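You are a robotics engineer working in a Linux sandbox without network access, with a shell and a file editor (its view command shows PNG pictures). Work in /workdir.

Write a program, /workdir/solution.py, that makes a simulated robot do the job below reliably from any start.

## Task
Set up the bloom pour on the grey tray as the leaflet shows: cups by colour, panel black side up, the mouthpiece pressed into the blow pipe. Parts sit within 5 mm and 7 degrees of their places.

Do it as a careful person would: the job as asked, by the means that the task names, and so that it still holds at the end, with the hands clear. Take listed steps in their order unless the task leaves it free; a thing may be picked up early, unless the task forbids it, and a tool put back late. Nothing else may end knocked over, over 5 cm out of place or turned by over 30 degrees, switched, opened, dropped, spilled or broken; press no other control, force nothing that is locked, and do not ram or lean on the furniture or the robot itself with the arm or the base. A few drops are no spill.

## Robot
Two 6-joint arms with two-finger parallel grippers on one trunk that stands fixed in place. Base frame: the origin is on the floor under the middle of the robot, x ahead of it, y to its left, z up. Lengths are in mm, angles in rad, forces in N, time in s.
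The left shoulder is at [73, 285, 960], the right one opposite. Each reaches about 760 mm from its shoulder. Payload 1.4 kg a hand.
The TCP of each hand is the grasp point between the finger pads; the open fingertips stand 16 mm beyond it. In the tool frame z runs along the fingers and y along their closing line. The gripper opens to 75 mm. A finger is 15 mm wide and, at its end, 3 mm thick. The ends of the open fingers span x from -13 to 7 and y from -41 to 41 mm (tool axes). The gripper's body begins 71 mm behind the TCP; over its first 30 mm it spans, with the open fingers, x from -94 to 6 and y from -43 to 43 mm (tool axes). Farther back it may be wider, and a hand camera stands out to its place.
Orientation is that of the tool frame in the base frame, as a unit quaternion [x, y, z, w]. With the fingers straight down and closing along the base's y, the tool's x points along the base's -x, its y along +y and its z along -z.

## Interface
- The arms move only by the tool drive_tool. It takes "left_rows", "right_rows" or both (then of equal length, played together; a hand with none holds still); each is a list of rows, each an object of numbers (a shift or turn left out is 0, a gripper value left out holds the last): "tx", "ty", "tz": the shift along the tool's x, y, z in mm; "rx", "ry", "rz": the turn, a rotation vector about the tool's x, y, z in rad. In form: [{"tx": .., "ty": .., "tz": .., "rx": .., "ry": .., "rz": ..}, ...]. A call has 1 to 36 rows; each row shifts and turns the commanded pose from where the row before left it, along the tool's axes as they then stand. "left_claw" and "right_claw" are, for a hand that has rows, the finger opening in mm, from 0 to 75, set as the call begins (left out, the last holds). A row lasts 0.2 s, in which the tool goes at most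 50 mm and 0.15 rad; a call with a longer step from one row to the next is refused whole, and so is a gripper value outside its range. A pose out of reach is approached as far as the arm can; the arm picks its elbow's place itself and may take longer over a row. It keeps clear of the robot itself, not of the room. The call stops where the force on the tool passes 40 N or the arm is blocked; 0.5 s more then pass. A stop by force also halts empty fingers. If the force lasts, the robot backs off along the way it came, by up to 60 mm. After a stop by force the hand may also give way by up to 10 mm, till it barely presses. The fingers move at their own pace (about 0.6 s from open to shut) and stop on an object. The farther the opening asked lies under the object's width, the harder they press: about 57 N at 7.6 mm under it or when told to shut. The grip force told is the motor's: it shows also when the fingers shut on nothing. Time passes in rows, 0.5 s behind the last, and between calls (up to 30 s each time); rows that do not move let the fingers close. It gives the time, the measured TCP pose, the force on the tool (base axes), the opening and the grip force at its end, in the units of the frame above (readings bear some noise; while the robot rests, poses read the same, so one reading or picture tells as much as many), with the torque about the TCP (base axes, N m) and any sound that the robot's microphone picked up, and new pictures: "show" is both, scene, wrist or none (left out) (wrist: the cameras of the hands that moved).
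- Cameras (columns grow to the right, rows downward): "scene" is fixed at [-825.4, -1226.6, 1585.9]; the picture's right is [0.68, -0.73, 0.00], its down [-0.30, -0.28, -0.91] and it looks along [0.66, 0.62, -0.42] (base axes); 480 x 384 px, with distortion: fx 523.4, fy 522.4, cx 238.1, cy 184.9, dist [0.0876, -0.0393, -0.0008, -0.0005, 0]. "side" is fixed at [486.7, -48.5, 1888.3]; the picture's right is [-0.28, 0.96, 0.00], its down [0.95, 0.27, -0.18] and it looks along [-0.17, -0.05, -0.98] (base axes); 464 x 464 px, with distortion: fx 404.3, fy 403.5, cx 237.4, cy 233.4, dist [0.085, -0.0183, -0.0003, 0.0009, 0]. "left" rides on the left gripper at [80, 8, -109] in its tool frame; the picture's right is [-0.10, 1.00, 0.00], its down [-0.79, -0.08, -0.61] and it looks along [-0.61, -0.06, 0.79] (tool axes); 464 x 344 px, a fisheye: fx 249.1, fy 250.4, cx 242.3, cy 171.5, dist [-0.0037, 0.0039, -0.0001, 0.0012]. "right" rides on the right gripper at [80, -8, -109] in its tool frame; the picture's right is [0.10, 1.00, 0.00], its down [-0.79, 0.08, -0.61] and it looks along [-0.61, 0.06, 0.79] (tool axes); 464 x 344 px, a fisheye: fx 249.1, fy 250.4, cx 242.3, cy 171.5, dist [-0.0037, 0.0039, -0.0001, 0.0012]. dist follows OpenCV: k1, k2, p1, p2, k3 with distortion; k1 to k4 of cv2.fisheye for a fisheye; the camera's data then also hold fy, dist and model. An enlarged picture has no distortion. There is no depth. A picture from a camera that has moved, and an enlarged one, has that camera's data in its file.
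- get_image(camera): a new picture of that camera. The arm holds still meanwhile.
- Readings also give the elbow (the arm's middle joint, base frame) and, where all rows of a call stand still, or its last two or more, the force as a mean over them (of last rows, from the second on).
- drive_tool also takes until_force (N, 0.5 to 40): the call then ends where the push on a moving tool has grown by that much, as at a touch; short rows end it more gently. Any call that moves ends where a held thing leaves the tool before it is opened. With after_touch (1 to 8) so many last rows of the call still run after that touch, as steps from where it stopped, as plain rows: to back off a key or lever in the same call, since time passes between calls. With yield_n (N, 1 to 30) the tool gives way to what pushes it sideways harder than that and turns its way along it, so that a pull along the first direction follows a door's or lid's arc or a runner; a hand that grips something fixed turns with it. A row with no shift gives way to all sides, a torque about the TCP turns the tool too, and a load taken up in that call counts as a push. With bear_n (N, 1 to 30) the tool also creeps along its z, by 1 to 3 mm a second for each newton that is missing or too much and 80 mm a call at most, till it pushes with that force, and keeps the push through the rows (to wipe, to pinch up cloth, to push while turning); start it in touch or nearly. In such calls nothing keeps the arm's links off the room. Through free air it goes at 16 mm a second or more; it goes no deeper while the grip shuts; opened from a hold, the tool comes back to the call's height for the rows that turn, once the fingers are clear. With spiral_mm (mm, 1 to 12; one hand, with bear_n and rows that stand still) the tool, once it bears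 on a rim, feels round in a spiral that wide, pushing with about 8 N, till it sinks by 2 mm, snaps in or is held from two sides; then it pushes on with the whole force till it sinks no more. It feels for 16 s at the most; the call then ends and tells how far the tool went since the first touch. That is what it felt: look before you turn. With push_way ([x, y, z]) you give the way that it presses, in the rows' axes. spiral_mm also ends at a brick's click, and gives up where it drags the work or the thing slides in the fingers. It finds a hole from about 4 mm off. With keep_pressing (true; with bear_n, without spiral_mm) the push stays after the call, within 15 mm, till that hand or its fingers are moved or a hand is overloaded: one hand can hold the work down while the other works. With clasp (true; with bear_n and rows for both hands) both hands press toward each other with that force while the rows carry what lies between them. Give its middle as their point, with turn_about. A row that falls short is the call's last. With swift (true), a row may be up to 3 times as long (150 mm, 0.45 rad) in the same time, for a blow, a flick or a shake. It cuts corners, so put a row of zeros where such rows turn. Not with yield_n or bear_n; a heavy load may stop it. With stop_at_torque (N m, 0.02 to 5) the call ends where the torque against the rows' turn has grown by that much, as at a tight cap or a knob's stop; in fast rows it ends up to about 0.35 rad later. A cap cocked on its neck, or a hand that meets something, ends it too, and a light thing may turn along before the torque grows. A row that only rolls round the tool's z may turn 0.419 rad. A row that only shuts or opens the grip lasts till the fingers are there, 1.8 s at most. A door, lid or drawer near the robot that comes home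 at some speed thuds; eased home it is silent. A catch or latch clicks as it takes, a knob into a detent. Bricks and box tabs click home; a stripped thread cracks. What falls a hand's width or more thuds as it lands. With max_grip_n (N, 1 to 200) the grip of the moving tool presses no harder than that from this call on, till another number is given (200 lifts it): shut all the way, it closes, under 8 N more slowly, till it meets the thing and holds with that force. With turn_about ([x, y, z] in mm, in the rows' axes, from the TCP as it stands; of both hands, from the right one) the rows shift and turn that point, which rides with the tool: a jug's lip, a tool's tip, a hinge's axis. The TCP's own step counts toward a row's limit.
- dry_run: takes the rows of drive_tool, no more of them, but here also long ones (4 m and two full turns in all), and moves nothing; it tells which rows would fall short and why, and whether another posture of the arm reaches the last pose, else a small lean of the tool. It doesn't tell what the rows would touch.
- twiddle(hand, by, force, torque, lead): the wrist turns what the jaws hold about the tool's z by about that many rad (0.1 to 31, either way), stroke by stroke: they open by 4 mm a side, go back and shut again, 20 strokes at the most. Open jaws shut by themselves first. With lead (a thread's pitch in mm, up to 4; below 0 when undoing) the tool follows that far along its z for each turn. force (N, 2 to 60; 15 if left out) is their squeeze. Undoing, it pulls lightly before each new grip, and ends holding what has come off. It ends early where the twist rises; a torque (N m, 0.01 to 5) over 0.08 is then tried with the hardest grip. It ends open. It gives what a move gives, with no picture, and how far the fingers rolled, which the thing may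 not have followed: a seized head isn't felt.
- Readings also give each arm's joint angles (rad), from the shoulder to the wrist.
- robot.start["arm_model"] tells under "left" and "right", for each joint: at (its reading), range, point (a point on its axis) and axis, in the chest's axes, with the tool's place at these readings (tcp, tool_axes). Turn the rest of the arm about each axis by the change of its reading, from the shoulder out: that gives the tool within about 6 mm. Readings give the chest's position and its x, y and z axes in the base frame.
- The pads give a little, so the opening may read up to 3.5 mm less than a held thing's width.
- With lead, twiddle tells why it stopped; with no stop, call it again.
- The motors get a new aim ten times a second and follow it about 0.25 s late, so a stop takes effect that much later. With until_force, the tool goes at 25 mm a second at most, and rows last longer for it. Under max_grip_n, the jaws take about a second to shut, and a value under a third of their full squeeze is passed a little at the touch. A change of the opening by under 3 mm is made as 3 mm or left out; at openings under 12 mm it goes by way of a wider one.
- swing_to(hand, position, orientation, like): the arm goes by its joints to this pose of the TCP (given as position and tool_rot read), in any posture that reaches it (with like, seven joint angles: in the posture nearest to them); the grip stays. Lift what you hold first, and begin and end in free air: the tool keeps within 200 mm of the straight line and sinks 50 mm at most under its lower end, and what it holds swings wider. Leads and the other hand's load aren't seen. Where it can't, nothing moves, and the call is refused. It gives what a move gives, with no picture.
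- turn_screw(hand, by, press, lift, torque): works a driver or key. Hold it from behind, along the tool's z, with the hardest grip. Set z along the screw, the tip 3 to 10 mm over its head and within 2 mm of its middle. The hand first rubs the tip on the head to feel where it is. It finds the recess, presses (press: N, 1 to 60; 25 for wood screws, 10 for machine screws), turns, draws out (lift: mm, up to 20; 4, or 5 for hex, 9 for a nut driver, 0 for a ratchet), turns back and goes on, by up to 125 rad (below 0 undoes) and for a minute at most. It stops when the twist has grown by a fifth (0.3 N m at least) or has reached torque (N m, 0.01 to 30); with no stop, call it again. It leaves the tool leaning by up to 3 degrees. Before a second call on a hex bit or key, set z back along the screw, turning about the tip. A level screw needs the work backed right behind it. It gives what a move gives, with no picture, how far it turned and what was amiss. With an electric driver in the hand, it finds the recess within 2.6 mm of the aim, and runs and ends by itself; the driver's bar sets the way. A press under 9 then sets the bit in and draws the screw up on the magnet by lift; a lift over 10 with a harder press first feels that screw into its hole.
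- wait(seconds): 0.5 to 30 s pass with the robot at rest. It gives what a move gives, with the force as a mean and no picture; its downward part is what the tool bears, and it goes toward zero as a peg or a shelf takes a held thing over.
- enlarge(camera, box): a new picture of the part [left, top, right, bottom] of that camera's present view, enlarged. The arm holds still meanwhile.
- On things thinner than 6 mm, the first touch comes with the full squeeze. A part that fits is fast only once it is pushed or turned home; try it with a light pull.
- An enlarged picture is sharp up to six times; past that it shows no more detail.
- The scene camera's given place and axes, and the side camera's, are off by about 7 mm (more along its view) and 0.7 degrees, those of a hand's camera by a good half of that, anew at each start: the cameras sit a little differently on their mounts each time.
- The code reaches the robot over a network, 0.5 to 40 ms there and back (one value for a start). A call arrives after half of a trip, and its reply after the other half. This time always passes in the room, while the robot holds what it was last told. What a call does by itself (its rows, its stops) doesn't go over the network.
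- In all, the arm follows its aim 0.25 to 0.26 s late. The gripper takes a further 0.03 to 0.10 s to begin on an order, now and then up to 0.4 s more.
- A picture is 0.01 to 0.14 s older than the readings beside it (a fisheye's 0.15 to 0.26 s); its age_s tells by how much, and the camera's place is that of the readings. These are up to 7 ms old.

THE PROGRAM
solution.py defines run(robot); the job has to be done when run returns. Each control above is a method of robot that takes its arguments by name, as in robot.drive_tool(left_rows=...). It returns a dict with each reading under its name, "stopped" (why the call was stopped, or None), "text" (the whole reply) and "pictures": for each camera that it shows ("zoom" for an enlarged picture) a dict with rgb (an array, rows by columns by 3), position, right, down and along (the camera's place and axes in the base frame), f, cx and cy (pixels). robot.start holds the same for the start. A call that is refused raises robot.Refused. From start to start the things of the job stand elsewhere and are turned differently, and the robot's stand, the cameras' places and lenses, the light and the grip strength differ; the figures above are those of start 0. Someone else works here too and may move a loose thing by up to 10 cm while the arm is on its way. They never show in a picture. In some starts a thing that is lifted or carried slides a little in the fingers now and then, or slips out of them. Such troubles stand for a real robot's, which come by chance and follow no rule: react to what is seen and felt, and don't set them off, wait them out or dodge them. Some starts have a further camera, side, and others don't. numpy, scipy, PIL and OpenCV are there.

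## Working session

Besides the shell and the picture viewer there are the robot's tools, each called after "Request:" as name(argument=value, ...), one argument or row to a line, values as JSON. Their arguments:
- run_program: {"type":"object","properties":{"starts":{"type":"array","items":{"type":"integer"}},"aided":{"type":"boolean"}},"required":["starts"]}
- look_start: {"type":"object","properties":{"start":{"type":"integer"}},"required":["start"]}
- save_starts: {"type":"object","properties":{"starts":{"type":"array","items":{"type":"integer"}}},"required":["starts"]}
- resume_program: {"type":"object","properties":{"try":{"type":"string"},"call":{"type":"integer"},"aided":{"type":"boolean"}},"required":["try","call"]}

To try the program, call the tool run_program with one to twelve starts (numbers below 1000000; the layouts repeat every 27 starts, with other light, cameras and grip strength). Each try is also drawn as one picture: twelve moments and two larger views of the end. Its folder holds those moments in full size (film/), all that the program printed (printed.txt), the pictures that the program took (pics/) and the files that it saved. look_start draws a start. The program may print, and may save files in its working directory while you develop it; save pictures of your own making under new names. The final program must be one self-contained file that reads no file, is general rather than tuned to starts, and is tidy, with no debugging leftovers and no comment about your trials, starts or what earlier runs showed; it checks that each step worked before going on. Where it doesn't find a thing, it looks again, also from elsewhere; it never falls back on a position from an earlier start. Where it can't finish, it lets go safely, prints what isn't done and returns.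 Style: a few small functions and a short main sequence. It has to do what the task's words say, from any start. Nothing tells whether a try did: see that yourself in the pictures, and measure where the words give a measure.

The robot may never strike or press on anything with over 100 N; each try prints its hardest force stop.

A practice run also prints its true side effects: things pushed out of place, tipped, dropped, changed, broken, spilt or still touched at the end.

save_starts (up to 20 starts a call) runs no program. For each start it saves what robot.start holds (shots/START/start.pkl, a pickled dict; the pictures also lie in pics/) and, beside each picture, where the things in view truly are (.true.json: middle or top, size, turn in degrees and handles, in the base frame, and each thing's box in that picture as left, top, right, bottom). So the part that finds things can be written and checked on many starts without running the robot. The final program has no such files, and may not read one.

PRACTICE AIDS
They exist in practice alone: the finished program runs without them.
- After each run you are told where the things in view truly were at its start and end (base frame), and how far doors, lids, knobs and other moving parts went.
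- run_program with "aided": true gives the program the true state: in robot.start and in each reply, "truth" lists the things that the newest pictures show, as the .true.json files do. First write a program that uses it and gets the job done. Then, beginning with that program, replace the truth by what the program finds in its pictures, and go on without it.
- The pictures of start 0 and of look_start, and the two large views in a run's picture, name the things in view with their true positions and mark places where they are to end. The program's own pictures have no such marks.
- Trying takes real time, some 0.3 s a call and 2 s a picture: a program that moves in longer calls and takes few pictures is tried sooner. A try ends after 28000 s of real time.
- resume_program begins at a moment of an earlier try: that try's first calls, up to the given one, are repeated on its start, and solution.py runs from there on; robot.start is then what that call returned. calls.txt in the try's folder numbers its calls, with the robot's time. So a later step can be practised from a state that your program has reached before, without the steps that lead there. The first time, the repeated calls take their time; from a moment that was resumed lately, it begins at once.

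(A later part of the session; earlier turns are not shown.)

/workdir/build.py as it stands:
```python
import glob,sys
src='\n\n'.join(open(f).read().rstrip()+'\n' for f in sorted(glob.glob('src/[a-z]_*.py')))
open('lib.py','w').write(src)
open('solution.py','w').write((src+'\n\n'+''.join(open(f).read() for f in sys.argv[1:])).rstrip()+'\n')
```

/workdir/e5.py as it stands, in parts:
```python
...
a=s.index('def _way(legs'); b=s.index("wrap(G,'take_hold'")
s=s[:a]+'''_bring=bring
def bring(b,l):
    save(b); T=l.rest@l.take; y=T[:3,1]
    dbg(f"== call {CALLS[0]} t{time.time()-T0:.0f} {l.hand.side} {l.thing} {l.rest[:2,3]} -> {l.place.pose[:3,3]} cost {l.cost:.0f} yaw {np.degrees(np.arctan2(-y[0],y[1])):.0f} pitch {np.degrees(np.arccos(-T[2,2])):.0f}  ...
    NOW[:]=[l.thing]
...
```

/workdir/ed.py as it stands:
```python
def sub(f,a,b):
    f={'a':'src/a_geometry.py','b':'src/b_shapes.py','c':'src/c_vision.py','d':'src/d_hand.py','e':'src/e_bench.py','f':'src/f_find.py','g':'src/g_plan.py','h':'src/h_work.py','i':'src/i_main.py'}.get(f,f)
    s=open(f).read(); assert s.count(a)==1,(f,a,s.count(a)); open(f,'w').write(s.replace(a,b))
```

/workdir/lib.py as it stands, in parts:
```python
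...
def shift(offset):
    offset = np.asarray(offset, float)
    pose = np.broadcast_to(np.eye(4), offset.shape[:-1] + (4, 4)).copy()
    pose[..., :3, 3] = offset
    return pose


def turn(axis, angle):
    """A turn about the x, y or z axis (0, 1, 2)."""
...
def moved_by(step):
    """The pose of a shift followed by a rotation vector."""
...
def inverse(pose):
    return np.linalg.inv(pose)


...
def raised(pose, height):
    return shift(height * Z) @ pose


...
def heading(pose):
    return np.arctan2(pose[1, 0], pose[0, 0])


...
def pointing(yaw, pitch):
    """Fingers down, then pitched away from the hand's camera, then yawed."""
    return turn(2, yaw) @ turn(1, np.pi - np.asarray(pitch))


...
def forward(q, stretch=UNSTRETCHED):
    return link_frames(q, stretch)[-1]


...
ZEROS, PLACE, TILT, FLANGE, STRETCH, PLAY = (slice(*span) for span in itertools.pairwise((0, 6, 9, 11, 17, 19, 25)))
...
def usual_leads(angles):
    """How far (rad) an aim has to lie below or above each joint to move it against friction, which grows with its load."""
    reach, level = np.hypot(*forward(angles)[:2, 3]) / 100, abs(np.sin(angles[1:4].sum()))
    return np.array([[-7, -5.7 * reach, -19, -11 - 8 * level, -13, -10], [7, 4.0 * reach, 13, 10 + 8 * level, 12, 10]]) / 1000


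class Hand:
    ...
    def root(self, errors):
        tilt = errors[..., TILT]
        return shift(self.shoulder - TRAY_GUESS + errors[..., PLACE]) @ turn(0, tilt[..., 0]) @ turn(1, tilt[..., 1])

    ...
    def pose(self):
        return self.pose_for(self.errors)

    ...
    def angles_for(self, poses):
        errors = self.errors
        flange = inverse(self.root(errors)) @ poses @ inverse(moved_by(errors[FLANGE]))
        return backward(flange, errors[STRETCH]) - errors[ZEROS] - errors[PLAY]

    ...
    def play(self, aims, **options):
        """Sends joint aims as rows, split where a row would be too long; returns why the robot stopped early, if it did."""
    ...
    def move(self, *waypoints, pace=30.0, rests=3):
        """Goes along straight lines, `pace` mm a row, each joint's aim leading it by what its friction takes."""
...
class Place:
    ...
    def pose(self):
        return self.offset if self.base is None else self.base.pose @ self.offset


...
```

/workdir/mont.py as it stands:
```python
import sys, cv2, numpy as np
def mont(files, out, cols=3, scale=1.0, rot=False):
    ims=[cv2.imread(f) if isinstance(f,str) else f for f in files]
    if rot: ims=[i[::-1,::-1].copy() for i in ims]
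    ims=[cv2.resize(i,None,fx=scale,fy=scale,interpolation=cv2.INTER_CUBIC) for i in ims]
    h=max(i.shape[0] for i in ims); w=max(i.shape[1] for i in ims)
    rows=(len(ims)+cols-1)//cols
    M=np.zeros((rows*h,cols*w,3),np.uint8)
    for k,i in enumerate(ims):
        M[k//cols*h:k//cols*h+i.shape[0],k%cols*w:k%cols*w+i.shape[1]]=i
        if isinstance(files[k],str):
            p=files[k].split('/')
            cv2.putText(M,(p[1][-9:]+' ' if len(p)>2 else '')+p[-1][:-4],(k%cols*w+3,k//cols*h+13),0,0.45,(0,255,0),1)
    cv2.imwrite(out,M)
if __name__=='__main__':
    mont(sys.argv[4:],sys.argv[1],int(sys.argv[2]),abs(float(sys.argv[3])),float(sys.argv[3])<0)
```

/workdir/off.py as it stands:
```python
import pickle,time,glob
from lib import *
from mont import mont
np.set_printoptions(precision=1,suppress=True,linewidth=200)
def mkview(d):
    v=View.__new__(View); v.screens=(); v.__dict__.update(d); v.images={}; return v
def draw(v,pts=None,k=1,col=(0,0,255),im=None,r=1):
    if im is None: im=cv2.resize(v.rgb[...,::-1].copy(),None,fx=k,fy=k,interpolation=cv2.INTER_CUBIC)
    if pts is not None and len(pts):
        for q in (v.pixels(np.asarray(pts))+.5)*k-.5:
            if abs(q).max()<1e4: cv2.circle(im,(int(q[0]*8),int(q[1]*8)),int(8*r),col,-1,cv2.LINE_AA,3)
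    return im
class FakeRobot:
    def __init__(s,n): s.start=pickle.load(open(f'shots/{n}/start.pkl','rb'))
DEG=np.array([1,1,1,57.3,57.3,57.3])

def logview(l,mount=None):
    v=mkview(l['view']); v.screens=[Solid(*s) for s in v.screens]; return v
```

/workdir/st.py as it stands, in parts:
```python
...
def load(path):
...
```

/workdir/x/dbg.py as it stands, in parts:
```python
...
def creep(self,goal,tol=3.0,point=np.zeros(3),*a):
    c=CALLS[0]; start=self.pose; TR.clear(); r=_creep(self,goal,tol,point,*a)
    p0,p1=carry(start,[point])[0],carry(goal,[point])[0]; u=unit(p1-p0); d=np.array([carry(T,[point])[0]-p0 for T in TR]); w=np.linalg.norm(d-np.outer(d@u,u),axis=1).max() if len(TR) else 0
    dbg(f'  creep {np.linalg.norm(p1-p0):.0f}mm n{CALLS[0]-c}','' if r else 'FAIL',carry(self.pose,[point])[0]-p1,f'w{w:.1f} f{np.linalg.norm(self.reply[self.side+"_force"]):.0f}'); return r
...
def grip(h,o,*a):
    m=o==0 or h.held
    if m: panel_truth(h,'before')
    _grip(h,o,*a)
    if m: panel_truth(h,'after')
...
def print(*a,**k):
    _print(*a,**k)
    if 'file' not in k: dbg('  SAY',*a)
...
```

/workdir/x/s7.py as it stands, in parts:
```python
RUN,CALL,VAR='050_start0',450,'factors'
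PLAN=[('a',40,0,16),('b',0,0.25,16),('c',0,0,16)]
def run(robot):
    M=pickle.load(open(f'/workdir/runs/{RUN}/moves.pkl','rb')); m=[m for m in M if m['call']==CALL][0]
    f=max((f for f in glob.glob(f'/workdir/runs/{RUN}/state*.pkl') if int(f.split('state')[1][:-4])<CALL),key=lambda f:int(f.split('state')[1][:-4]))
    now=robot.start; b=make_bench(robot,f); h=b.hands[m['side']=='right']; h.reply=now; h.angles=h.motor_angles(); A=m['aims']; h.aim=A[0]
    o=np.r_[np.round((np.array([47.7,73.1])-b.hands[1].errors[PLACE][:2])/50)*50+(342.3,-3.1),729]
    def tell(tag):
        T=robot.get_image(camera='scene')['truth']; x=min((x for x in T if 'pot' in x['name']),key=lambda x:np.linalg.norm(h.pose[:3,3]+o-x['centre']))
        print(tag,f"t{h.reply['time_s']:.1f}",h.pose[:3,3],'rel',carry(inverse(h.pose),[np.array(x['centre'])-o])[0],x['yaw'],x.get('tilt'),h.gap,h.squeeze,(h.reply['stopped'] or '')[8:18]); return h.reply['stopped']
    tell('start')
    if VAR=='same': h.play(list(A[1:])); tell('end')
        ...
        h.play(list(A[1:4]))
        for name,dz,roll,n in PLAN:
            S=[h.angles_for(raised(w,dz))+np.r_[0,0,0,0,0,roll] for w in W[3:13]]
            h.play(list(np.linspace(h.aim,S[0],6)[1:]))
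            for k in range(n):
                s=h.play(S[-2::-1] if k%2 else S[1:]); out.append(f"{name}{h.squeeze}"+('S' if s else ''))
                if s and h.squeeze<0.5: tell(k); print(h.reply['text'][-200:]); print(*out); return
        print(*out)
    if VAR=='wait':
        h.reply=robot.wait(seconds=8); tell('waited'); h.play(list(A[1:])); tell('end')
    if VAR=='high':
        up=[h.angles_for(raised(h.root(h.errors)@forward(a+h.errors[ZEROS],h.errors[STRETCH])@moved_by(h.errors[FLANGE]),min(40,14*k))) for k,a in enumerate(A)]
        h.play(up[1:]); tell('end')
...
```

```bash
cd /workdir && ls runs/055_start0/pics | head -8; python - <<'EOF'
import cv2,glob,numpy as np,pickle
from off import *
L=pickle.load(open('runs/050_start0/log.pkl','rb'))[0]; L4=pickle.load(open('runs/050_start7/log.pkl','rb'))[0]
ims=[cv2.resize(cv2.imread(sorted(glob.glob('runs/055_start0/pics/*left.png'))[3])[60:300,110:370],(520,480),interpolation=cv2.INTER_CUBIC)]
c=[l for l in L if l['tag'].startswith('glance<pick')][-1]; ims.append(cv2.resize(c['view']['rgb'][...,::-1],(480,480),interpolation=cv2.INTER_CUBIC))
c=[l for l in L4 if l['held']=='pot' and l['view']['fisheye'] is None][0]; ims.append(cv2.resize(c['view']['rgb'][...,::-1],(480,480),interpolation=cv2.INTER_CUBIC))
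cv2.imwrite('v/a.png',np.hstack(ims))
EOF
grep -n "def gripper_shape" -B14 -A22 src/b_shapes.py
```

```text
492_scene.json
492_scene.png
494_scene.json
494_scene.png
496_left.json
496_left.png
497_scene.json
497_scene.png
215-
216-
217-def mouthpiece_shape():
218-    return Shape().body(lathe((5.8, 0), (5.8, 86)), ANY).circle(5.8, 86, LIGHT).circle(4.2, 86, LIGHT, True)
219-
220-
221-FINGER_HEIGHTS, FINGER_THICKNESS = (-60, -50, -11, 16), (24, 23.7, 7.4, 2.6)
222-CAMERA_BALLS = [(x, 0, -118, 12) for x in (0, 20, 40, 60)] + [(88, y, -118, 17) for y in (-8, 8)]
223-
224-
225-def finger_back(z):
226-    return -7 - 0.673 * (16 - z)
227-
228-
229:def gripper_shape(gap):
230-    """The gripper as its own camera sees it, in the tool's frame."""
231-    shape = Shape().body(box((-94, -45, -101), (8, 45, -55)))
232-    for sign in (-1, 1):
233-        def point(x, depth, z):
234-            return x, sign * (gap / 2 + 0.3 + depth), z
235-        for part in (slice(0, 3), slice(2, 4)):
236-            levels = zip(FINGER_HEIGHTS[part], FINGER_THICKNESS[part])
237-            shape.body(np.array([point(x, depth, z) for z, thick in levels for x in (7, finger_back(z)) for depth in (0, thick)]))
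238-        shape.line(point(7, 2.6, 16), point(7, 7.4, -11), sign * Y, DARK).line(point(7, 7.4, -11), point(7, 23.7, -50), sign * Y, DARK)
239-        shape.line(point(-7, 0, 16), point(finger_back(-40), 0, -40), -X, DARK)
240-        shape.line(point(7, 0, 16), point(7, 2, 16), Z, DARK, 1.0)
241-    return shape
242-
243-
244-def gripper_balls(gap):
245-    """Balls (x, y, z, radius) that fill the gripper, its camera and its motor, in the tool's frame."""
246-    balls = []
247-    for z in (14.7, 10, 5, 0, -5, -11, -18, -26, -35, -44, -52):
248-        radius = np.interp(z, FINGER_HEIGHTS, FINGER_THICKNESS) / 2
249-        count = int((7 - finger_back(z)) / max(6, 1.6 * radius)) + 1
250-        balls += [(x, sign * (gap / 2 + radius), z, radius)
251-                  for x in np.linspace(7 - radius, finger_back(z) + radius, count) for sign in (-1, 1)]
```

View /workdir/v/a.png

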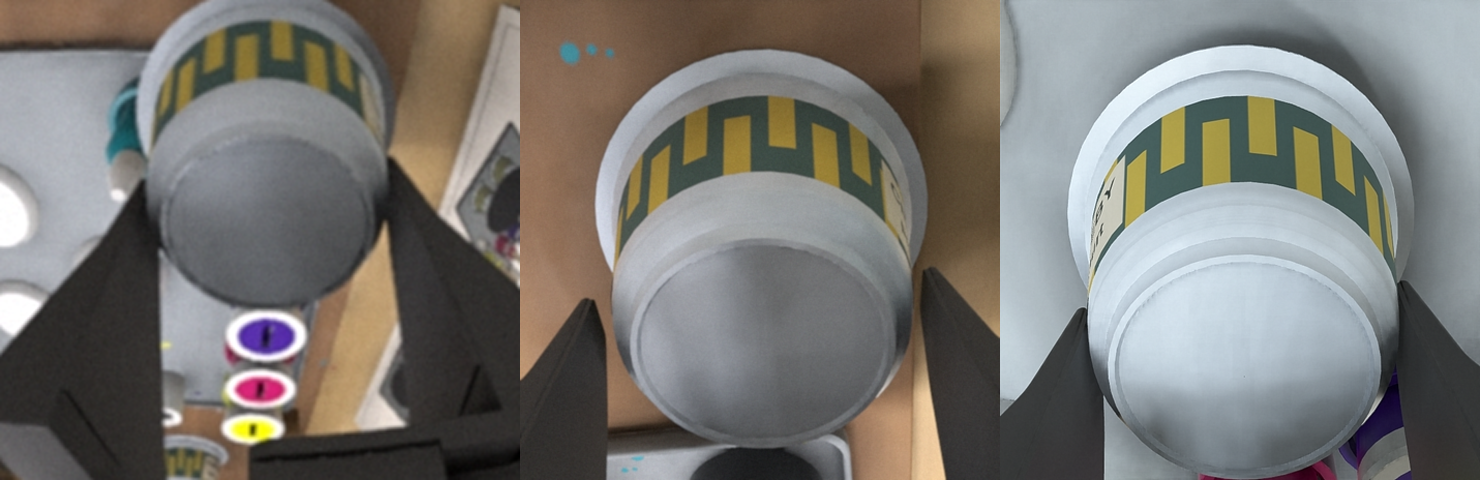

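```bash
cd /workdir && python - <<'EOF'
from ed import sub
sub('x/s7.py',"""    if VAR=='wait':""","""    if VAR=='regrasp':
        W=[h.root(h.errors)@forward(a+h.errors[ZEROS],h.errors[STRETCH])@moved_by(h.errors[FLANGE]) for a in A]
        def pot():
            x=min((x for x in robot.get_image(camera='scene')['truth'] if 'pot' in x['name']),key=lambda x:np.linalg.norm(h.pose[:3,3]+o-x['centre'])); return np.array(x['centre'])-o,x['yaw']
        yaw0=heading(h.pose)+np.pi; h.leads=0.75*usual_leads(h.angles)
        for gap,dyaw,pitch,z,n in PLAN:
            c,y=pot(); h.creep(raised(h.pose,30-c[2]),2); h.grip(75); c,y=pot()
            T=shift((c[0],c[1],z))@pointing(yaw0+np.radians(y+101+dyaw),np.radians(pitch))
            if pitch or dyaw: h.creep(h.pose@shift(-30*Z)); h.move(T@shift(-32*Z))
            h.creep(T,1); h.grip(gap); q=h.squeeze; h.creep(raised(h.pose,35)); tell(f'{gap},{dyaw},{pitch},{z} q{q}')
            rel=inverse(raised(W[0],-10))@h.pose if pitch or dyaw or z!=56 else np.eye(4); S=[h.angles_for(w@rel) for w in W[:13]]; back=h.pose
            if pot()[0][2]<45: print('not lifted'); h.creep(T); continue
            h.play([S[0]]); st=0
            for k in range(2*n):
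                s=h.play(S[-2::-1] if k%2 else S[1:]); st+=bool(s)
                if s:
                    if np.linalg.norm(pot()[0]-h.pose[:3,3])>50: tell(f'LOST {k}'); return
                    h.play(list(np.linspace(h.aim,S[0] if k%2 else S[-1],10)[1:]))
            tell(f'ok stops {st}'); h.move(back)
    if VAR=='wait':""")
EOF
sed -i "s/^RUN,CALL,VAR=.*/RUN,CALL,VAR='050_start0',450,'regrasp'/; s/^PLAN=.*/PLAN=[(66,0,0,56,16),(65,0,0,56,16),(64,0,0,56,16)]/" x/s7.py && python build.py x/dbg.py x/s7.py
```

```text
(no output)
```

Request:
resume_program(
  try="050_start0",
  call=449,
  aided=true,
)

```text
start 0: the program ran to its end; ended at 902 s after 204 calls; force stops 0; side effects: bs pot1 is still touched; picture: runs/058_start0/film.png
truly, at the start (base frame, mm): stand pot middle [472.0, 236.0, 759.0], turned -101.0 degrees; stand pot middle [442.0, 362.0, 759.0], turned 180.0 degrees; primed oval panel middle [267.0, 302.0, 787.0], turned -90.0 degrees; mixing stick middle [483.0, -195.0, 794.0], turned 0.0 degrees; lidded black paint cup middle [292.0, -308.0, 754.0], turned -90.0 degrees; lidded white paint cup middle [220.0, -404.0, 754.0], turned -76.0 degrees; stand pot middle [387.0, -300.0, 759.0], turned -80.0 degrees; lidded pink paint cup middle [217.0, -308.0, 754.0], turned -90.0 degrees; mixing stick middle [483.0, -318.0, 794.0], turned 0.0 degrees; mixing stick middle [483.0, -236.0, 794.0], turned 0.0 degrees; lidded yellow paint cup middle [217.0, -228.0, 754.0], turned -90.0 degrees; mixing stick middle [483.0, -359.0, 794.0], turned 0.0 degrees; lidded purple paint cup middle [292.0, -228.0, 754.0], turned -90.0 degrees; activator bottle middle [326.0, -403.0, 771.0], turned -24.0 degrees; short blow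 pipe middle [377.0, -395.0, 802.0], turned 180.0 degrees; mixing stick middle [483.0, -277.0, 794.0], turned 0.0 degrees
truly, at the end (base frame, mm): stand pot middle [452.0, 243.0, 789.0], turned -102.0 degrees; stand pot middle [442.0, 362.0, 759.0], turned 180.0 degrees; primed oval panel middle [267.0, 302.0, 787.0], turned -90.0 degrees; mixing stick middle [483.0, -195.0, 794.0], turned 0.0 degrees; lidded black paint cup middle [455.0, 123.0, 759.0], turned -90.0 degrees; lidded white paint cup middle [454.0, 61.0, 759.0], turned 89.0 degrees; stand pot middle [387.0, -300.0, 759.0], turned -80.0 degrees; lidded pink paint cup middle [454.0, -66.0, 759.0], turned 90.0 degrees; mixing stick middle [483.0, -318.0, 794.0], turned 0.0 degrees; mixing stick middle [483.0, -236.0, 794.0], turned 0.0 degrees; lidded yellow paint cup middle [453.0, -129.0, 759.0], turned -89.0 degrees; mixing stick middle [483.0, -359.0, 794.0], turned 0.0 degrees; lidded purple paint cup middle [453.0, -4.0, 759.0], turned -90.0 degrees; activator bottle middle [378.0, 125.0, 776.0], turned 19.0 degrees; short blow pipe middle [377.0, -395.0, 802.0], turned 180.0 degrees; mixing stick middle [483.0, -277.0, 794.0], turned 0.0 degrees
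start t532.5 [130.8 237.9  90.3] rel [ 1.2 -2.2 24.3] -101.0 0 64.4 3.1 
66,0,0,56 q0.6 t550.4 [127.1 238.4  89.4] rel [ 0.6 -1.2 24.4] -101.0 0 66.1 1.1 
ok stops 0 t645.2 [133.9 236.6 116.2] rel [ 3.6 -2.  25.1] -100.0 2 66.1 0.7 
65,0,0,56 q1.4 t687.6 [121.5 239.8  89.4] rel [ 0.2 -1.7 25.4] -103.0 0 65.2 1.4 
ok stops 0 t782.4 [132.9 236.6 115.6] rel [ 2.7 -1.  25.6] -102.0 2 65.2 0.2 
64,0,0,56 q2.5 t805.2 [115.9 243.2  89.8] rel [-0.3 -1.1 24.8] -103.0 0 64.4 1.9 
ok stops 0 t900.1 [134.3 238.  117.3] rel [ 2.3 -1.5 25.3] -100.0 1 64.4 1.8
```

```bash
cd /workdir && ls -d runs/0[234]*_start* | cut -c6-8 | uniq | tr '\n' ' '; echo; for r in runs/04[5689]_*; do echo "$r: $(grep -h '^CONDS' $r/solution.py | cut -c1-160)"; done; cat runs/045_*/printed.txt runs/046_*/printed.txt 2>/dev/null | cut -c1-210 | head -30; grep -l "max_grip_n\|grip(0" runs/02[5-9]*/solution.py | head -0; for r in 026 027 029 030 031 032; do cat runs/${r}_*/printed.txt 2>/dev/null | cut -c1-170 | head -8; done
```

```text
020 021 022 023 024 025 026 027 028 029 030 031 032 033 034 035 036 037 038 039 040 041 042 043 044 045 046 047 048 049 
runs/045_start2: 
runs/045_start3: 
runs/045_start7: 
runs/045_start9: 
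runs/046_start0: 
runs/046_start3: 
runs/046_start7: 
runs/046_start8: 
runs/048_start0: CONDS=[(15,0,64),(0,0,65),(15,20,64),(0,20,65),(8,0,64)]
runs/048_start13: CONDS=[(15,0,64),(0,0,65),(15,20,64),(0,20,65),(8,0,64)]
runs/048_start2: CONDS=[(15,0,64),(0,0,65),(15,20,64),(0,20,65),(8,0,64)]
runs/048_start7: CONDS=[(15,0,64),(0,0,65),(15,20,64),(0,20,65),(8,0,64)]
runs/049_start0: CONDS=[(15,0,64),(15,0,65),(0,0,65),(15,20,64),(8,0,64)]
runs/049_start13: CONDS=[(15,0,64),(15,0,65),(0,0,65),(15,20,64),(8,0,64)]
runs/049_start2: CONDS=[(15,0,64),(15,0,65),(0,0,65),(15,20,64),(8,0,64)]
runs/049_start5: CONDS=[(15,0,64),(15,0,65),(0,0,65),(15,20,64),(8,0,64)]
A 62:64.0/0.7S>0.5 q0; 63:64.0/0.4S>0.7; 64:64.0/0.6>0.1; 62:64.2/0.2>0.9 q3; 61:64.2/1.3>1.2; 64:64.0/0.7>1.2; 65:64.0/0.4>0.3 q1; 66:64.0/1.0>0.6; 63:64.0/0.4S>0.2; 66:64.0/1.0>0.8 q1; 64:64.0/1.0>0.2; 66:64.
gone
A 66:64.0/0.0>0.2 q2 LOST; 62:64.1/0.5S>0.3; 64:64.1/0.7>0.6; 65:64.1/1.0S>0.3 q2; 64:64.1/0.3S>1.1; 65:64.1/0.3S>0.4; 64:64.1/0.5S>0.5 q2; 64:64.1/0.0S>0.3; 63:64.1/0.2>0.6; 65:64.1/1.1>0.2 q1; 63:64.1/0.8>0.5
B 62:63.2/1.5>2.0 q4; 61:63.4/1.5>1.9; 61:63.6/2.0>2.1; 65:62.7/0.4S>0.7 q3; 64:62.9/0.5S>1.4; 64:62.9/0.3S>0.3; 63:63.0/0.2S>0.9 q1; 68:63.0/0.2>0.0; 65:62.1/0.6>0.2; 67:63.0/0.0>0.1 q2 LOST; 63:63.1/0.8>0.5s;
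A 61:64.3/0.8S>0.6 q1; 65:64.3/0.9>0.9; 63:64.3/0.5S>0.3; 64:64.3/0.3>0.5 q1; 60:64.3/1.8>1.4; 65:64.3/1.0>1.0; 63:64.3/1.2S>0.6 q1; 66:64.3/0.3>0.5; 63:64.3/1.1S>0.6; 63:64.3/1.6>1.2 q3; 64:64.3/1.0>0.1; 65:63
B 66:63.2/0.8>0.5 q0 LOSTs; 66:63.2/1.9>0.7; 69:63.2/0.2S>0.1; 64:63.2/1.3>1.4 q3; 64:63.2/1.0S>1.2; 60:63.2/1.2>1.4; 67:62.9/0.2>0.0 q4 LOST; 68:62.9/0.2>0.1; 65:63.2/0.1>0.1; 64:63.2/1.3S>1.3 q2; 63:63.2/1.1>
A 63:64.4/0.8>0.8 q3; 66:64.0/1.2>0.3; 61:64.4/1.2>1.3; 62:64.0/0.7>0.8 q2; 62:64.4/1.0>1.1; 66:64.0/0.0>0.1; 64:64.0/0.5>0.6 q1; 61:64.0/0.4>0.4; 63:64.0/0.5>0.4; 64:64.0/0.2>0.0 q0 LOST; 63:64.0/0.1>0.8; 65:6
gone
A 58:64.3/1.4>1.2 q4; 59:64.3/1.1>1.8; 58:64.3/1.4>1.5; 59:64.3/1.4>1.5 q4; 57:64.4/2.4>1.9; 60:64.3/1.5>0.7; 58:64.3/1.3>2.0 q4; 60:64.1/0.9S>0.8; 57:64.3/0.9>1.0; 59:64.1/0.6>0.8 q2; 59:64.1/0.6>0.6; 60:64.0/
B 59:62.3/1.9>1.7 q4; 59:62.3/2.3>2.1; 60:62.3/1.3>1.6; 60:62.4/1.9>1.9 q4; 61:62.3/2.3>2.2; 60:62.4/2.0>2.1; 62:62.3/2.5>1.6 q3; 60:62.4/2.6>2.3; 59:62.4/3.1>2.4; 56:61.6/0.1S>0.0 q10 LOSTCRACK dent 10
A 58:64.3/1.5>2.1 q3; 60:64.2/1.6>1.5; 58:64.3/2.6>2.3; 60:64.2/1.6>1.1 q4; 59:64.3/1.7>2.6; 58:64.3/1.2>1.8; 58:64.3/1.6>1.8 q4; 60:64.2/1.4>1.1; 57:64.3/1.6>1.7; 60:64.2/1.1>1.4 q3; 60:64.1/0.0S>0.7; 58:64.1/
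B 57:62.4/2.4>2.6 q5; 58:62.4/2.5>2.5; 60:62.3/1.7>1.9; 55:62.6/3.2>2.4 q8; 59:61.9/2.3S>2.1; 58:62.3/2.7>1.5; 59:62.4/2.1>2.3 q6; 57:62.6/3.9>3.7; 57:62.1/3.3S>3.5; 53:62.6/3.6>3.5 q9; 56:62.0/2.4S>2.5; 56:62.
A 58:64.3/2.2>1.7 q4; 60:64.3/1.1>1.4; 57:64.3/2.7>2.3; 60:64.3/2.3>1.8 q4; 58:64.3/2.3>2.9; 58:64.3/2.4>1.7; 59:64.3/1.8>1.7 q4; 62:64.3/1.5>1.3; 59:64.3/1.2>1.4; 58:64.3/1.5>1.3 q4; 60:64.3/0.9S>0.4; 59:64.3/
B 57:62.6/2.9>3.1 q5s; 57:62.6/2.6>2.6; 60:62.2/1.6>2.0; 59:62.6/2.8>2.6 q6; 58:62.6/2.5>2.7; 56:61.5/2.8S>2.8; 56:61.9/2.2S>2.9 q8; 55:62.6/3.1>3.1; 53:62.2/3.7S>2.8; 52:62.6/2.8>3.4 q10; 52:62.2/3.5S>3.3CRACK
A 59:64.3/1.5>1.9 q3; 58:64.5/2.1>2.2; 59:64.3/1.8>2.1; 59:64.3/2.5>1.8 q4; 60:64.3/2.0>1.7; 60:64.3/1.5>2.0; 60:64.3/2.0>1.8 q4 LOST; 62:64.3/1.3>0.3; 58:64.3/2.3>2.4; 60:64.3/0.9>1.5 q2 LOST; 58:64.3/1.5>1.4;
NoWay('the left arm cannot reach')
KeyError('left_position')
KeyError('left_position')
KeyError('left_position')
KeyError('left_position')
Trouble('the left arm was stopped: out of reach')
[61.6] -28 61.4 -21/1 -21/1 -21/1 -21/1 -21/1 -21/0 None 83.9
[59.5] -30 59.5 -20/1 -20/1 -20/1 -20/1 -20/1 -21/1 None 141.3
[54.3] -30 54.3 -22/0 -22/0 -22/0 -22/0 -22/0 -22/0 None 203.4
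[62.1] -25 62.1 -22/0 -22/0 -22/0 -22/0 -22/0 -22/0 None 82.8
[62.6] -27 62.6 -22/0 -21/0 -22/0 -22/0 -21/1 -22/0 None 140.9
[56.1] -27 56.1 -22/1 -22/1 -22/1 -22/1 -22/1 -22/1 None 204.2
[59.8] -27 59.8 -24/1 -24/1 -24/1 -24/1 -24/1 -23/0 None 91.2
[57.5] -28 57.5 -25/1 -26/0 -25/0 -26/1 -25/0 -25/0 None 155.9
2 63 (1.0, 0.74) 66.7/1.8 66.5/1.8 66.5/1.0 66.5/1.6 | 66.5 1.6 stops 0 -19 0
2 63 (1.0, 0.77) 66.3/1.6 66.3/1.9 66.3/0.5 66.1/1.4 | 66.3 1.5 stops 0 -21 0
2 63 (1.0, 0.76) 66.1/1.0 66.1/1.3 66.1/0.8 66.1/0.9 | 66.1 1.2 stops 0 -21 0
(0.97, 0.77)
3 66 (1.0, 0.73) 66.3/1.8 66.3/2.0 66.3/1.6 66.3/1.8 | 66.3 2.1 stops 0 -23 0
3 66 (1.0, 0.75) 65.7/3.6 65.5/2.4S 65.5/3.0 65.5/2.3 | 65.5 2.4 stops 0 -22 0
3 66 (1.0, 0.74) 65.7/0.1S 65.7/0.1 65.7/0.1 65.7/0.0 | 65.7 0.0 stops 0 -43 0
(0.9, 0.79)
1.5 0 (1.0, 0.75) 64.8/6.0 64.0/2.1 64.0/3.3 64.0/2.9 64.0/2.7 | 64.0 2.7 stops 0 -21 0
1.5 0 (0.98, 0.79) 66.1/1.3 66.1/1.3 66.1/0.8 66.1/1.2 66.1/1.7 | 66.1 0.9 stops 0 -20 0
1.5 0 (0.98, 0.78) 66.5/2.2 66.3/1.0 66.3/1.2 66.3/1.0 66.3/1.7 | 66.3 1.2 stops 0 -18 0
1.5 0 (0.99, 0.76) 66.1/1.0 62.1/4.7 61.9/2.9 61.9/3.4 61.9/3.4 | 61.9 3.2 stops 0 -20 0
(0.96, 0.78)
200 67.5 (0.99, 0.03) 67.8/0.0 67.8/0.1 67.8/0.0 67.8/0.1 67.8/0.0 | 67.8 0.1 stops 0 -43 0
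200 67.5 (1.01, 0.03) 67.8/0.1 67.8/0.0 67.8/0.1 67.8/0.1 67.8/0.1 | 67.8 0.2 stops 0 -42 0
200 67.5 (0.94, 0.03) 67.8/0.0 67.8/0.1 67.8/0.0 67.8/0.1 67.8/0.2 | 67.8 0.1 stops 0 -43 0
200 68 (1.0, 0.78) 68.0/0.0 68.0/0.0 68.0/0.0 68.0/0.0 68.2/1.5 z53 f4.6 | 68.1 0.7 stops 0 -24 0
200 68 (1.0, 0.74) 68.0/0.0 68.0/0.1 68.0/0.1 68.0/0.2 68.1/0.6 z53 f4.0 | 68.0 0.1 stops 0 -47 0
200 68 (1.0, 0.74) 68.0/0.0 68.0/0.1 68.0/0.0 68.0/0.1 68.1/0.8 z53 f3.6 | 68.0 0.1 stops 0 -45 0
(1.0, 0.75)
200 66.5 (1.0, 0.74) 67.0/0.1 67.0/0.0 67.0/0.1 66.4/0.7 66.5/2.2 z53 f5.7 | 66.5 1.8 stops 0 -22 0
200 66.5 (1.0, 0.75) 66.5/0.0 66.5/0.0 66.5/0.4 66.8/1.5 66.8/1.9 z54 f5.6 | 66.7 1.2 stops 0 -23 1
200 66.5 (1.0, 0.75) 66.7/0.0 66.7/0.1 66.8/0.5 67.0/1.8 66.5/2.0 z54 f4.7 | 66.5 1.7 stops 0 -23 1
(1.0, 0.74)
left hand would fall short: row 24, 25, 26, 27, 28, 29, 30, 31, 32, 33, 34, 35, 36 (row 24: the arm would meet the robot's body; short by 5.0 mm and 0.052 rad; no clear p
```

```bash
cd /workdir && python - <<'EOF'
from ed import sub
sub('x/s7.py',"""    if VAR=='wait':""","""    if VAR=='kinds':
        h.leads=0.75*usual_leads(h.angles); h.move(raised(h.pose,70),pace=10); T=h.pose; out=[]
        for name,D,n in PLAN:
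            for k in range(n):
                s=h.move(T if k%2 else shift(D[:3])@T@turn(2,D[3]),rests=0); out.append(f"{name}{h.squeeze}"+('S' if s else ''))
                if s and h.squeeze<0.3: tell(k); print(*out); return
        print(*out); tell('end')
    if VAR=='wait':""")
EOF
sed -i "s/^RUN,CALL,VAR=.*/RUN,CALL,VAR='050_start0',450,'kinds'/; s/^PLAN=.*/PLAN=[('z',(0,0,90,0),24),('r',(0,0,0,-0.8),24),('x',(-120,0,0,0),24),('y',(0,-120,0,0),24),('a',(-60,-110,0,-0.4),24)]/" x/s7.py && python build.py x/dbg.py x/s7.py
```

```text
(no output)
```

Request:
resume_program(
  try="050_start0",
  call=449,
  aided=true,
)

```text
start 0: the program ran to its end; ended at 642 s after 65 calls; force stops 0; side effects: none; picture: runs/059_start0/film.png
truly, at the start (base frame, mm): stand pot middle [472.0, 236.0, 759.0], turned -101.0 degrees; stand pot middle [442.0, 362.0, 759.0], turned 180.0 degrees; primed oval panel middle [267.0, 302.0, 787.0], turned -90.0 degrees; mixing stick middle [483.0, -195.0, 794.0], turned 0.0 degrees; lidded black paint cup middle [292.0, -308.0, 754.0], turned -90.0 degrees; lidded white paint cup middle [220.0, -404.0, 754.0], turned -76.0 degrees; stand pot middle [387.0, -300.0, 759.0], turned -80.0 degrees; lidded pink paint cup middle [217.0, -308.0, 754.0], turned -90.0 degrees; mixing stick middle [483.0, -318.0, 794.0], turned 0.0 degrees; mixing stick middle [483.0, -236.0, 794.0], turned 0.0 degrees; lidded yellow paint cup middle [217.0, -228.0, 754.0], turned -90.0 degrees; mixing stick middle [483.0, -359.0, 794.0], turned 0.0 degrees; lidded purple paint cup middle [292.0, -228.0, 754.0], turned -90.0 degrees; activator bottle middle [326.0, -403.0, 771.0], turned -24.0 degrees; short blow pipe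 middle [377.0, -395.0, 802.0], turned 180.0 degrees; mixing stick middle [483.0, -277.0, 794.0], turned 0.0 degrees
truly, at the end (base frame, mm): stand pot middle [411.0, 237.0, 759.0], turned -113.0 degrees; stand pot middle [442.0, 362.0, 759.0], turned 180.0 degrees; primed oval panel middle [267.0, 302.0, 787.0], turned -90.0 degrees; mixing stick middle [483.0, -195.0, 794.0], turned 0.0 degrees; lidded black paint cup middle [455.0, 123.0, 759.0], turned -90.0 degrees; lidded white paint cup middle [454.0, 61.0, 759.0], turned 89.0 degrees; stand pot middle [387.0, -300.0, 759.0], turned -80.0 degrees; lidded pink paint cup middle [454.0, -66.0, 759.0], turned 90.0 degrees; mixing stick middle [483.0, -318.0, 794.0], turned 0.0 degrees; mixing stick middle [483.0, -236.0, 794.0], turned 0.0 degrees; lidded yellow paint cup middle [453.0, -129.0, 759.0], turned -89.0 degrees; mixing stick middle [483.0, -359.0, 794.0], turned 0.0 degrees; lidded purple paint cup middle [453.0, -4.0, 759.0], turned -90.0 degrees; activator bottle middle [378.0, 125.0, 776.0], turned 19.0 degrees; short blow pipe middle [377.0, -395.0, 802.0], turned 180.0 degrees; mixing stick middle [483.0, -277.0, 794.0], turned 0.0 degrees
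start t532.5 [130.8 237.9  90.3] rel [ 1.2 -2.2 24.3] -101.0 0 64.4 3.1 
12 t642.2 [ 16.9 239.7 154.3] rel [  3.3  52.9 123.8] -113.0 0 64.0 0.1 
z2.9 z2.4 z2.7 z3.2 z2.6 z2.1 z2.1 z2.7 z2.0 z3.4 z1.9 z2.2 z2.3 z2.2 z2.4 z2.5 z2.8 z2.6 z2.5 z2.3 z1.8 z1.9 z2.0 z2.9 r2.3 r2.5 r2.2 r2.7 r1.8 r2.5 r2.3 r2.4 r2.2 r2.4 r2.8 r1.8 r2.3 r2.0 r2.4 r2.4 r2.2 r2.7 r2.0 r2.2 r2.3 r2.7 r2.9 r2.3 x2.3 x2.5 x2.2 x2.3 x2.6 x1.9 x2.2 x2.3 x2.7 x2.2 x2.2 x2.6 x0.1S
```

```bash
cd /workdir && python - <<'EOF'
from ed import sub
sub('x/s7.py',"h.move(raised(h.pose,70),pace=10); T=h.pose;","h.move(raised(h.pose,70),pace=10); FAR and (h.creep(shift((-50,-100,0))@h.pose),h.move(shift((-40,-80,0))@h.pose,pace=5),tell('far')); T=h.pose;")
sub('x/s7.py',"def run(robot):","FAR=1\ndef run(robot):")
EOF
sed -i "s/^PLAN=.*/PLAN=[('x',(-120,0,0,0),36),('a',(-60,-110,0,-0.4),36)]/" x/s7.py && python build.py x/dbg.py x/s7.py
```

```text
(no output)
```

Request:
resume_program(
  try="050_start0",
  call=449,
  aided=true,
)

```text
start 0: the program ran to its end; ended at 660 s after 89 calls; force stops 0; side effects: none; picture: runs/060_start0/film.png
truly, at the start (base frame, mm): stand pot middle [472.0, 236.0, 759.0], turned -101.0 degrees; stand pot middle [442.0, 362.0, 759.0], turned 180.0 degrees; primed oval panel middle [267.0, 302.0, 787.0], turned -90.0 degrees; mixing stick middle [483.0, -195.0, 794.0], turned 0.0 degrees; lidded black paint cup middle [292.0, -308.0, 754.0], turned -90.0 degrees; lidded white paint cup middle [220.0, -404.0, 754.0], turned -76.0 degrees; stand pot middle [387.0, -300.0, 759.0], turned -80.0 degrees; lidded pink paint cup middle [217.0, -308.0, 754.0], turned -90.0 degrees; mixing stick middle [483.0, -318.0, 794.0], turned 0.0 degrees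; mixing stick middle [483.0, -236.0, 794.0], turned 0.0 degrees; lidded yellow paint cup middle [217.0, -228.0, 754.0], turned -90.0 degrees; mixing stick middle [483.0, -359.0, 794.0], turned 0.0 degrees; lidded purple paint cup middle [292.0, -228.0, 754.0], turned -90.0 degrees; activator bottle middle [326.0, -403.0, 771.0], turned -24.0 degrees; short blow pipe middle [377.0, -395.0, 802.0], turned 180.0 degrees; mixing stick middle [483.0, -277.0, 794.0], turned 0.0 degrees
truly, at the end (base frame, mm): stand pot middle [391.0, 309.0, 765.0], turned -171.0 degrees; stand pot middle [442.0, 363.0, 759.0], turned 179.0 degrees; primed oval panel middle [267.0, 302.0, 787.0], turned -90.0 degrees; mixing stick middle [483.0, -195.0, 794.0], turned 0.0 degrees; lidded black paint cup middle [455.0, 123.0, 759.0], turned -90.0 degrees; lidded white paint cup middle [454.0, 61.0, 759.0], turned 89.0 degrees; stand pot middle [387.0, -300.0, 759.0], turned -80.0 degrees; lidded pink paint cup middle [454.0, -66.0, 759.0], turned 90.0 degrees; mixing stick middle [483.0, -318.0, 794.0], turned 0.0 degrees; mixing stick middle [483.0, -236.0, 794.0], turned 0.0 degrees; lidded yellow paint cup middle [453.0, -129.0, 759.0], turned -89.0 degrees; mixing stick middle [483.0, -359.0, 794.0], turned 0.0 degrees; lidded purple paint cup middle [453.0, -4.0, 759.0], turned -90.0 degrees; activator bottle middle [378.0, 125.0, 776.0], turned 19.0 degrees; short blow pipe middle [377.0, -395.0, 802.0], turned 180.0 degrees; mixing stick middle [483.0, -277.0, 794.0], turned 0.0 degrees
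start t532.5 [130.8 237.9  90.3] rel [ 1.2 -2.2 24.3] -101.0 0 64.4 3.1 
far t551.5 [ 57.3  89.8 159.3] rel [222.1 -19.7 122.4] -171.0 107 64.0 0.0 
x0.0 x0.0 x0.1 x0.0 x0.0 x0.1 x0.1 x0.0 x0.0 x0.1 x0.2 x0.1 x0.1 x0.1 x0.0 x0.0 x0.1 x0.1 x0.1 x0.0 x0.1 x0.1 x0.0 x0.0 x0.1 x0.0 x0.1 x0.1 x0.1 x0.0 x0.1 x0.0 x0.0 x0.1 x0.1 x0.1 a0.0 a0.1 a0.1 a0.0 a0.1 a0.1 a0.0 a0.1 a0.0 a0.1 a0.0 a0.1 a0.1 a0.1 a0.2 a0.1 a0.1 a0.0 a0.1 a0.0 a0.1 a0.1 a0.1 a0.0 a0.1 a0.0 a0.1 a0.0 a0.0 a0.2 a0.1 a0.1 a0.0 a0.0 a0.1 a0.1
end t660.0 [ 52.3  91.1 158.8] rel [220.1  -4.6 124.3] -171.0 107 64.0 0.1
```

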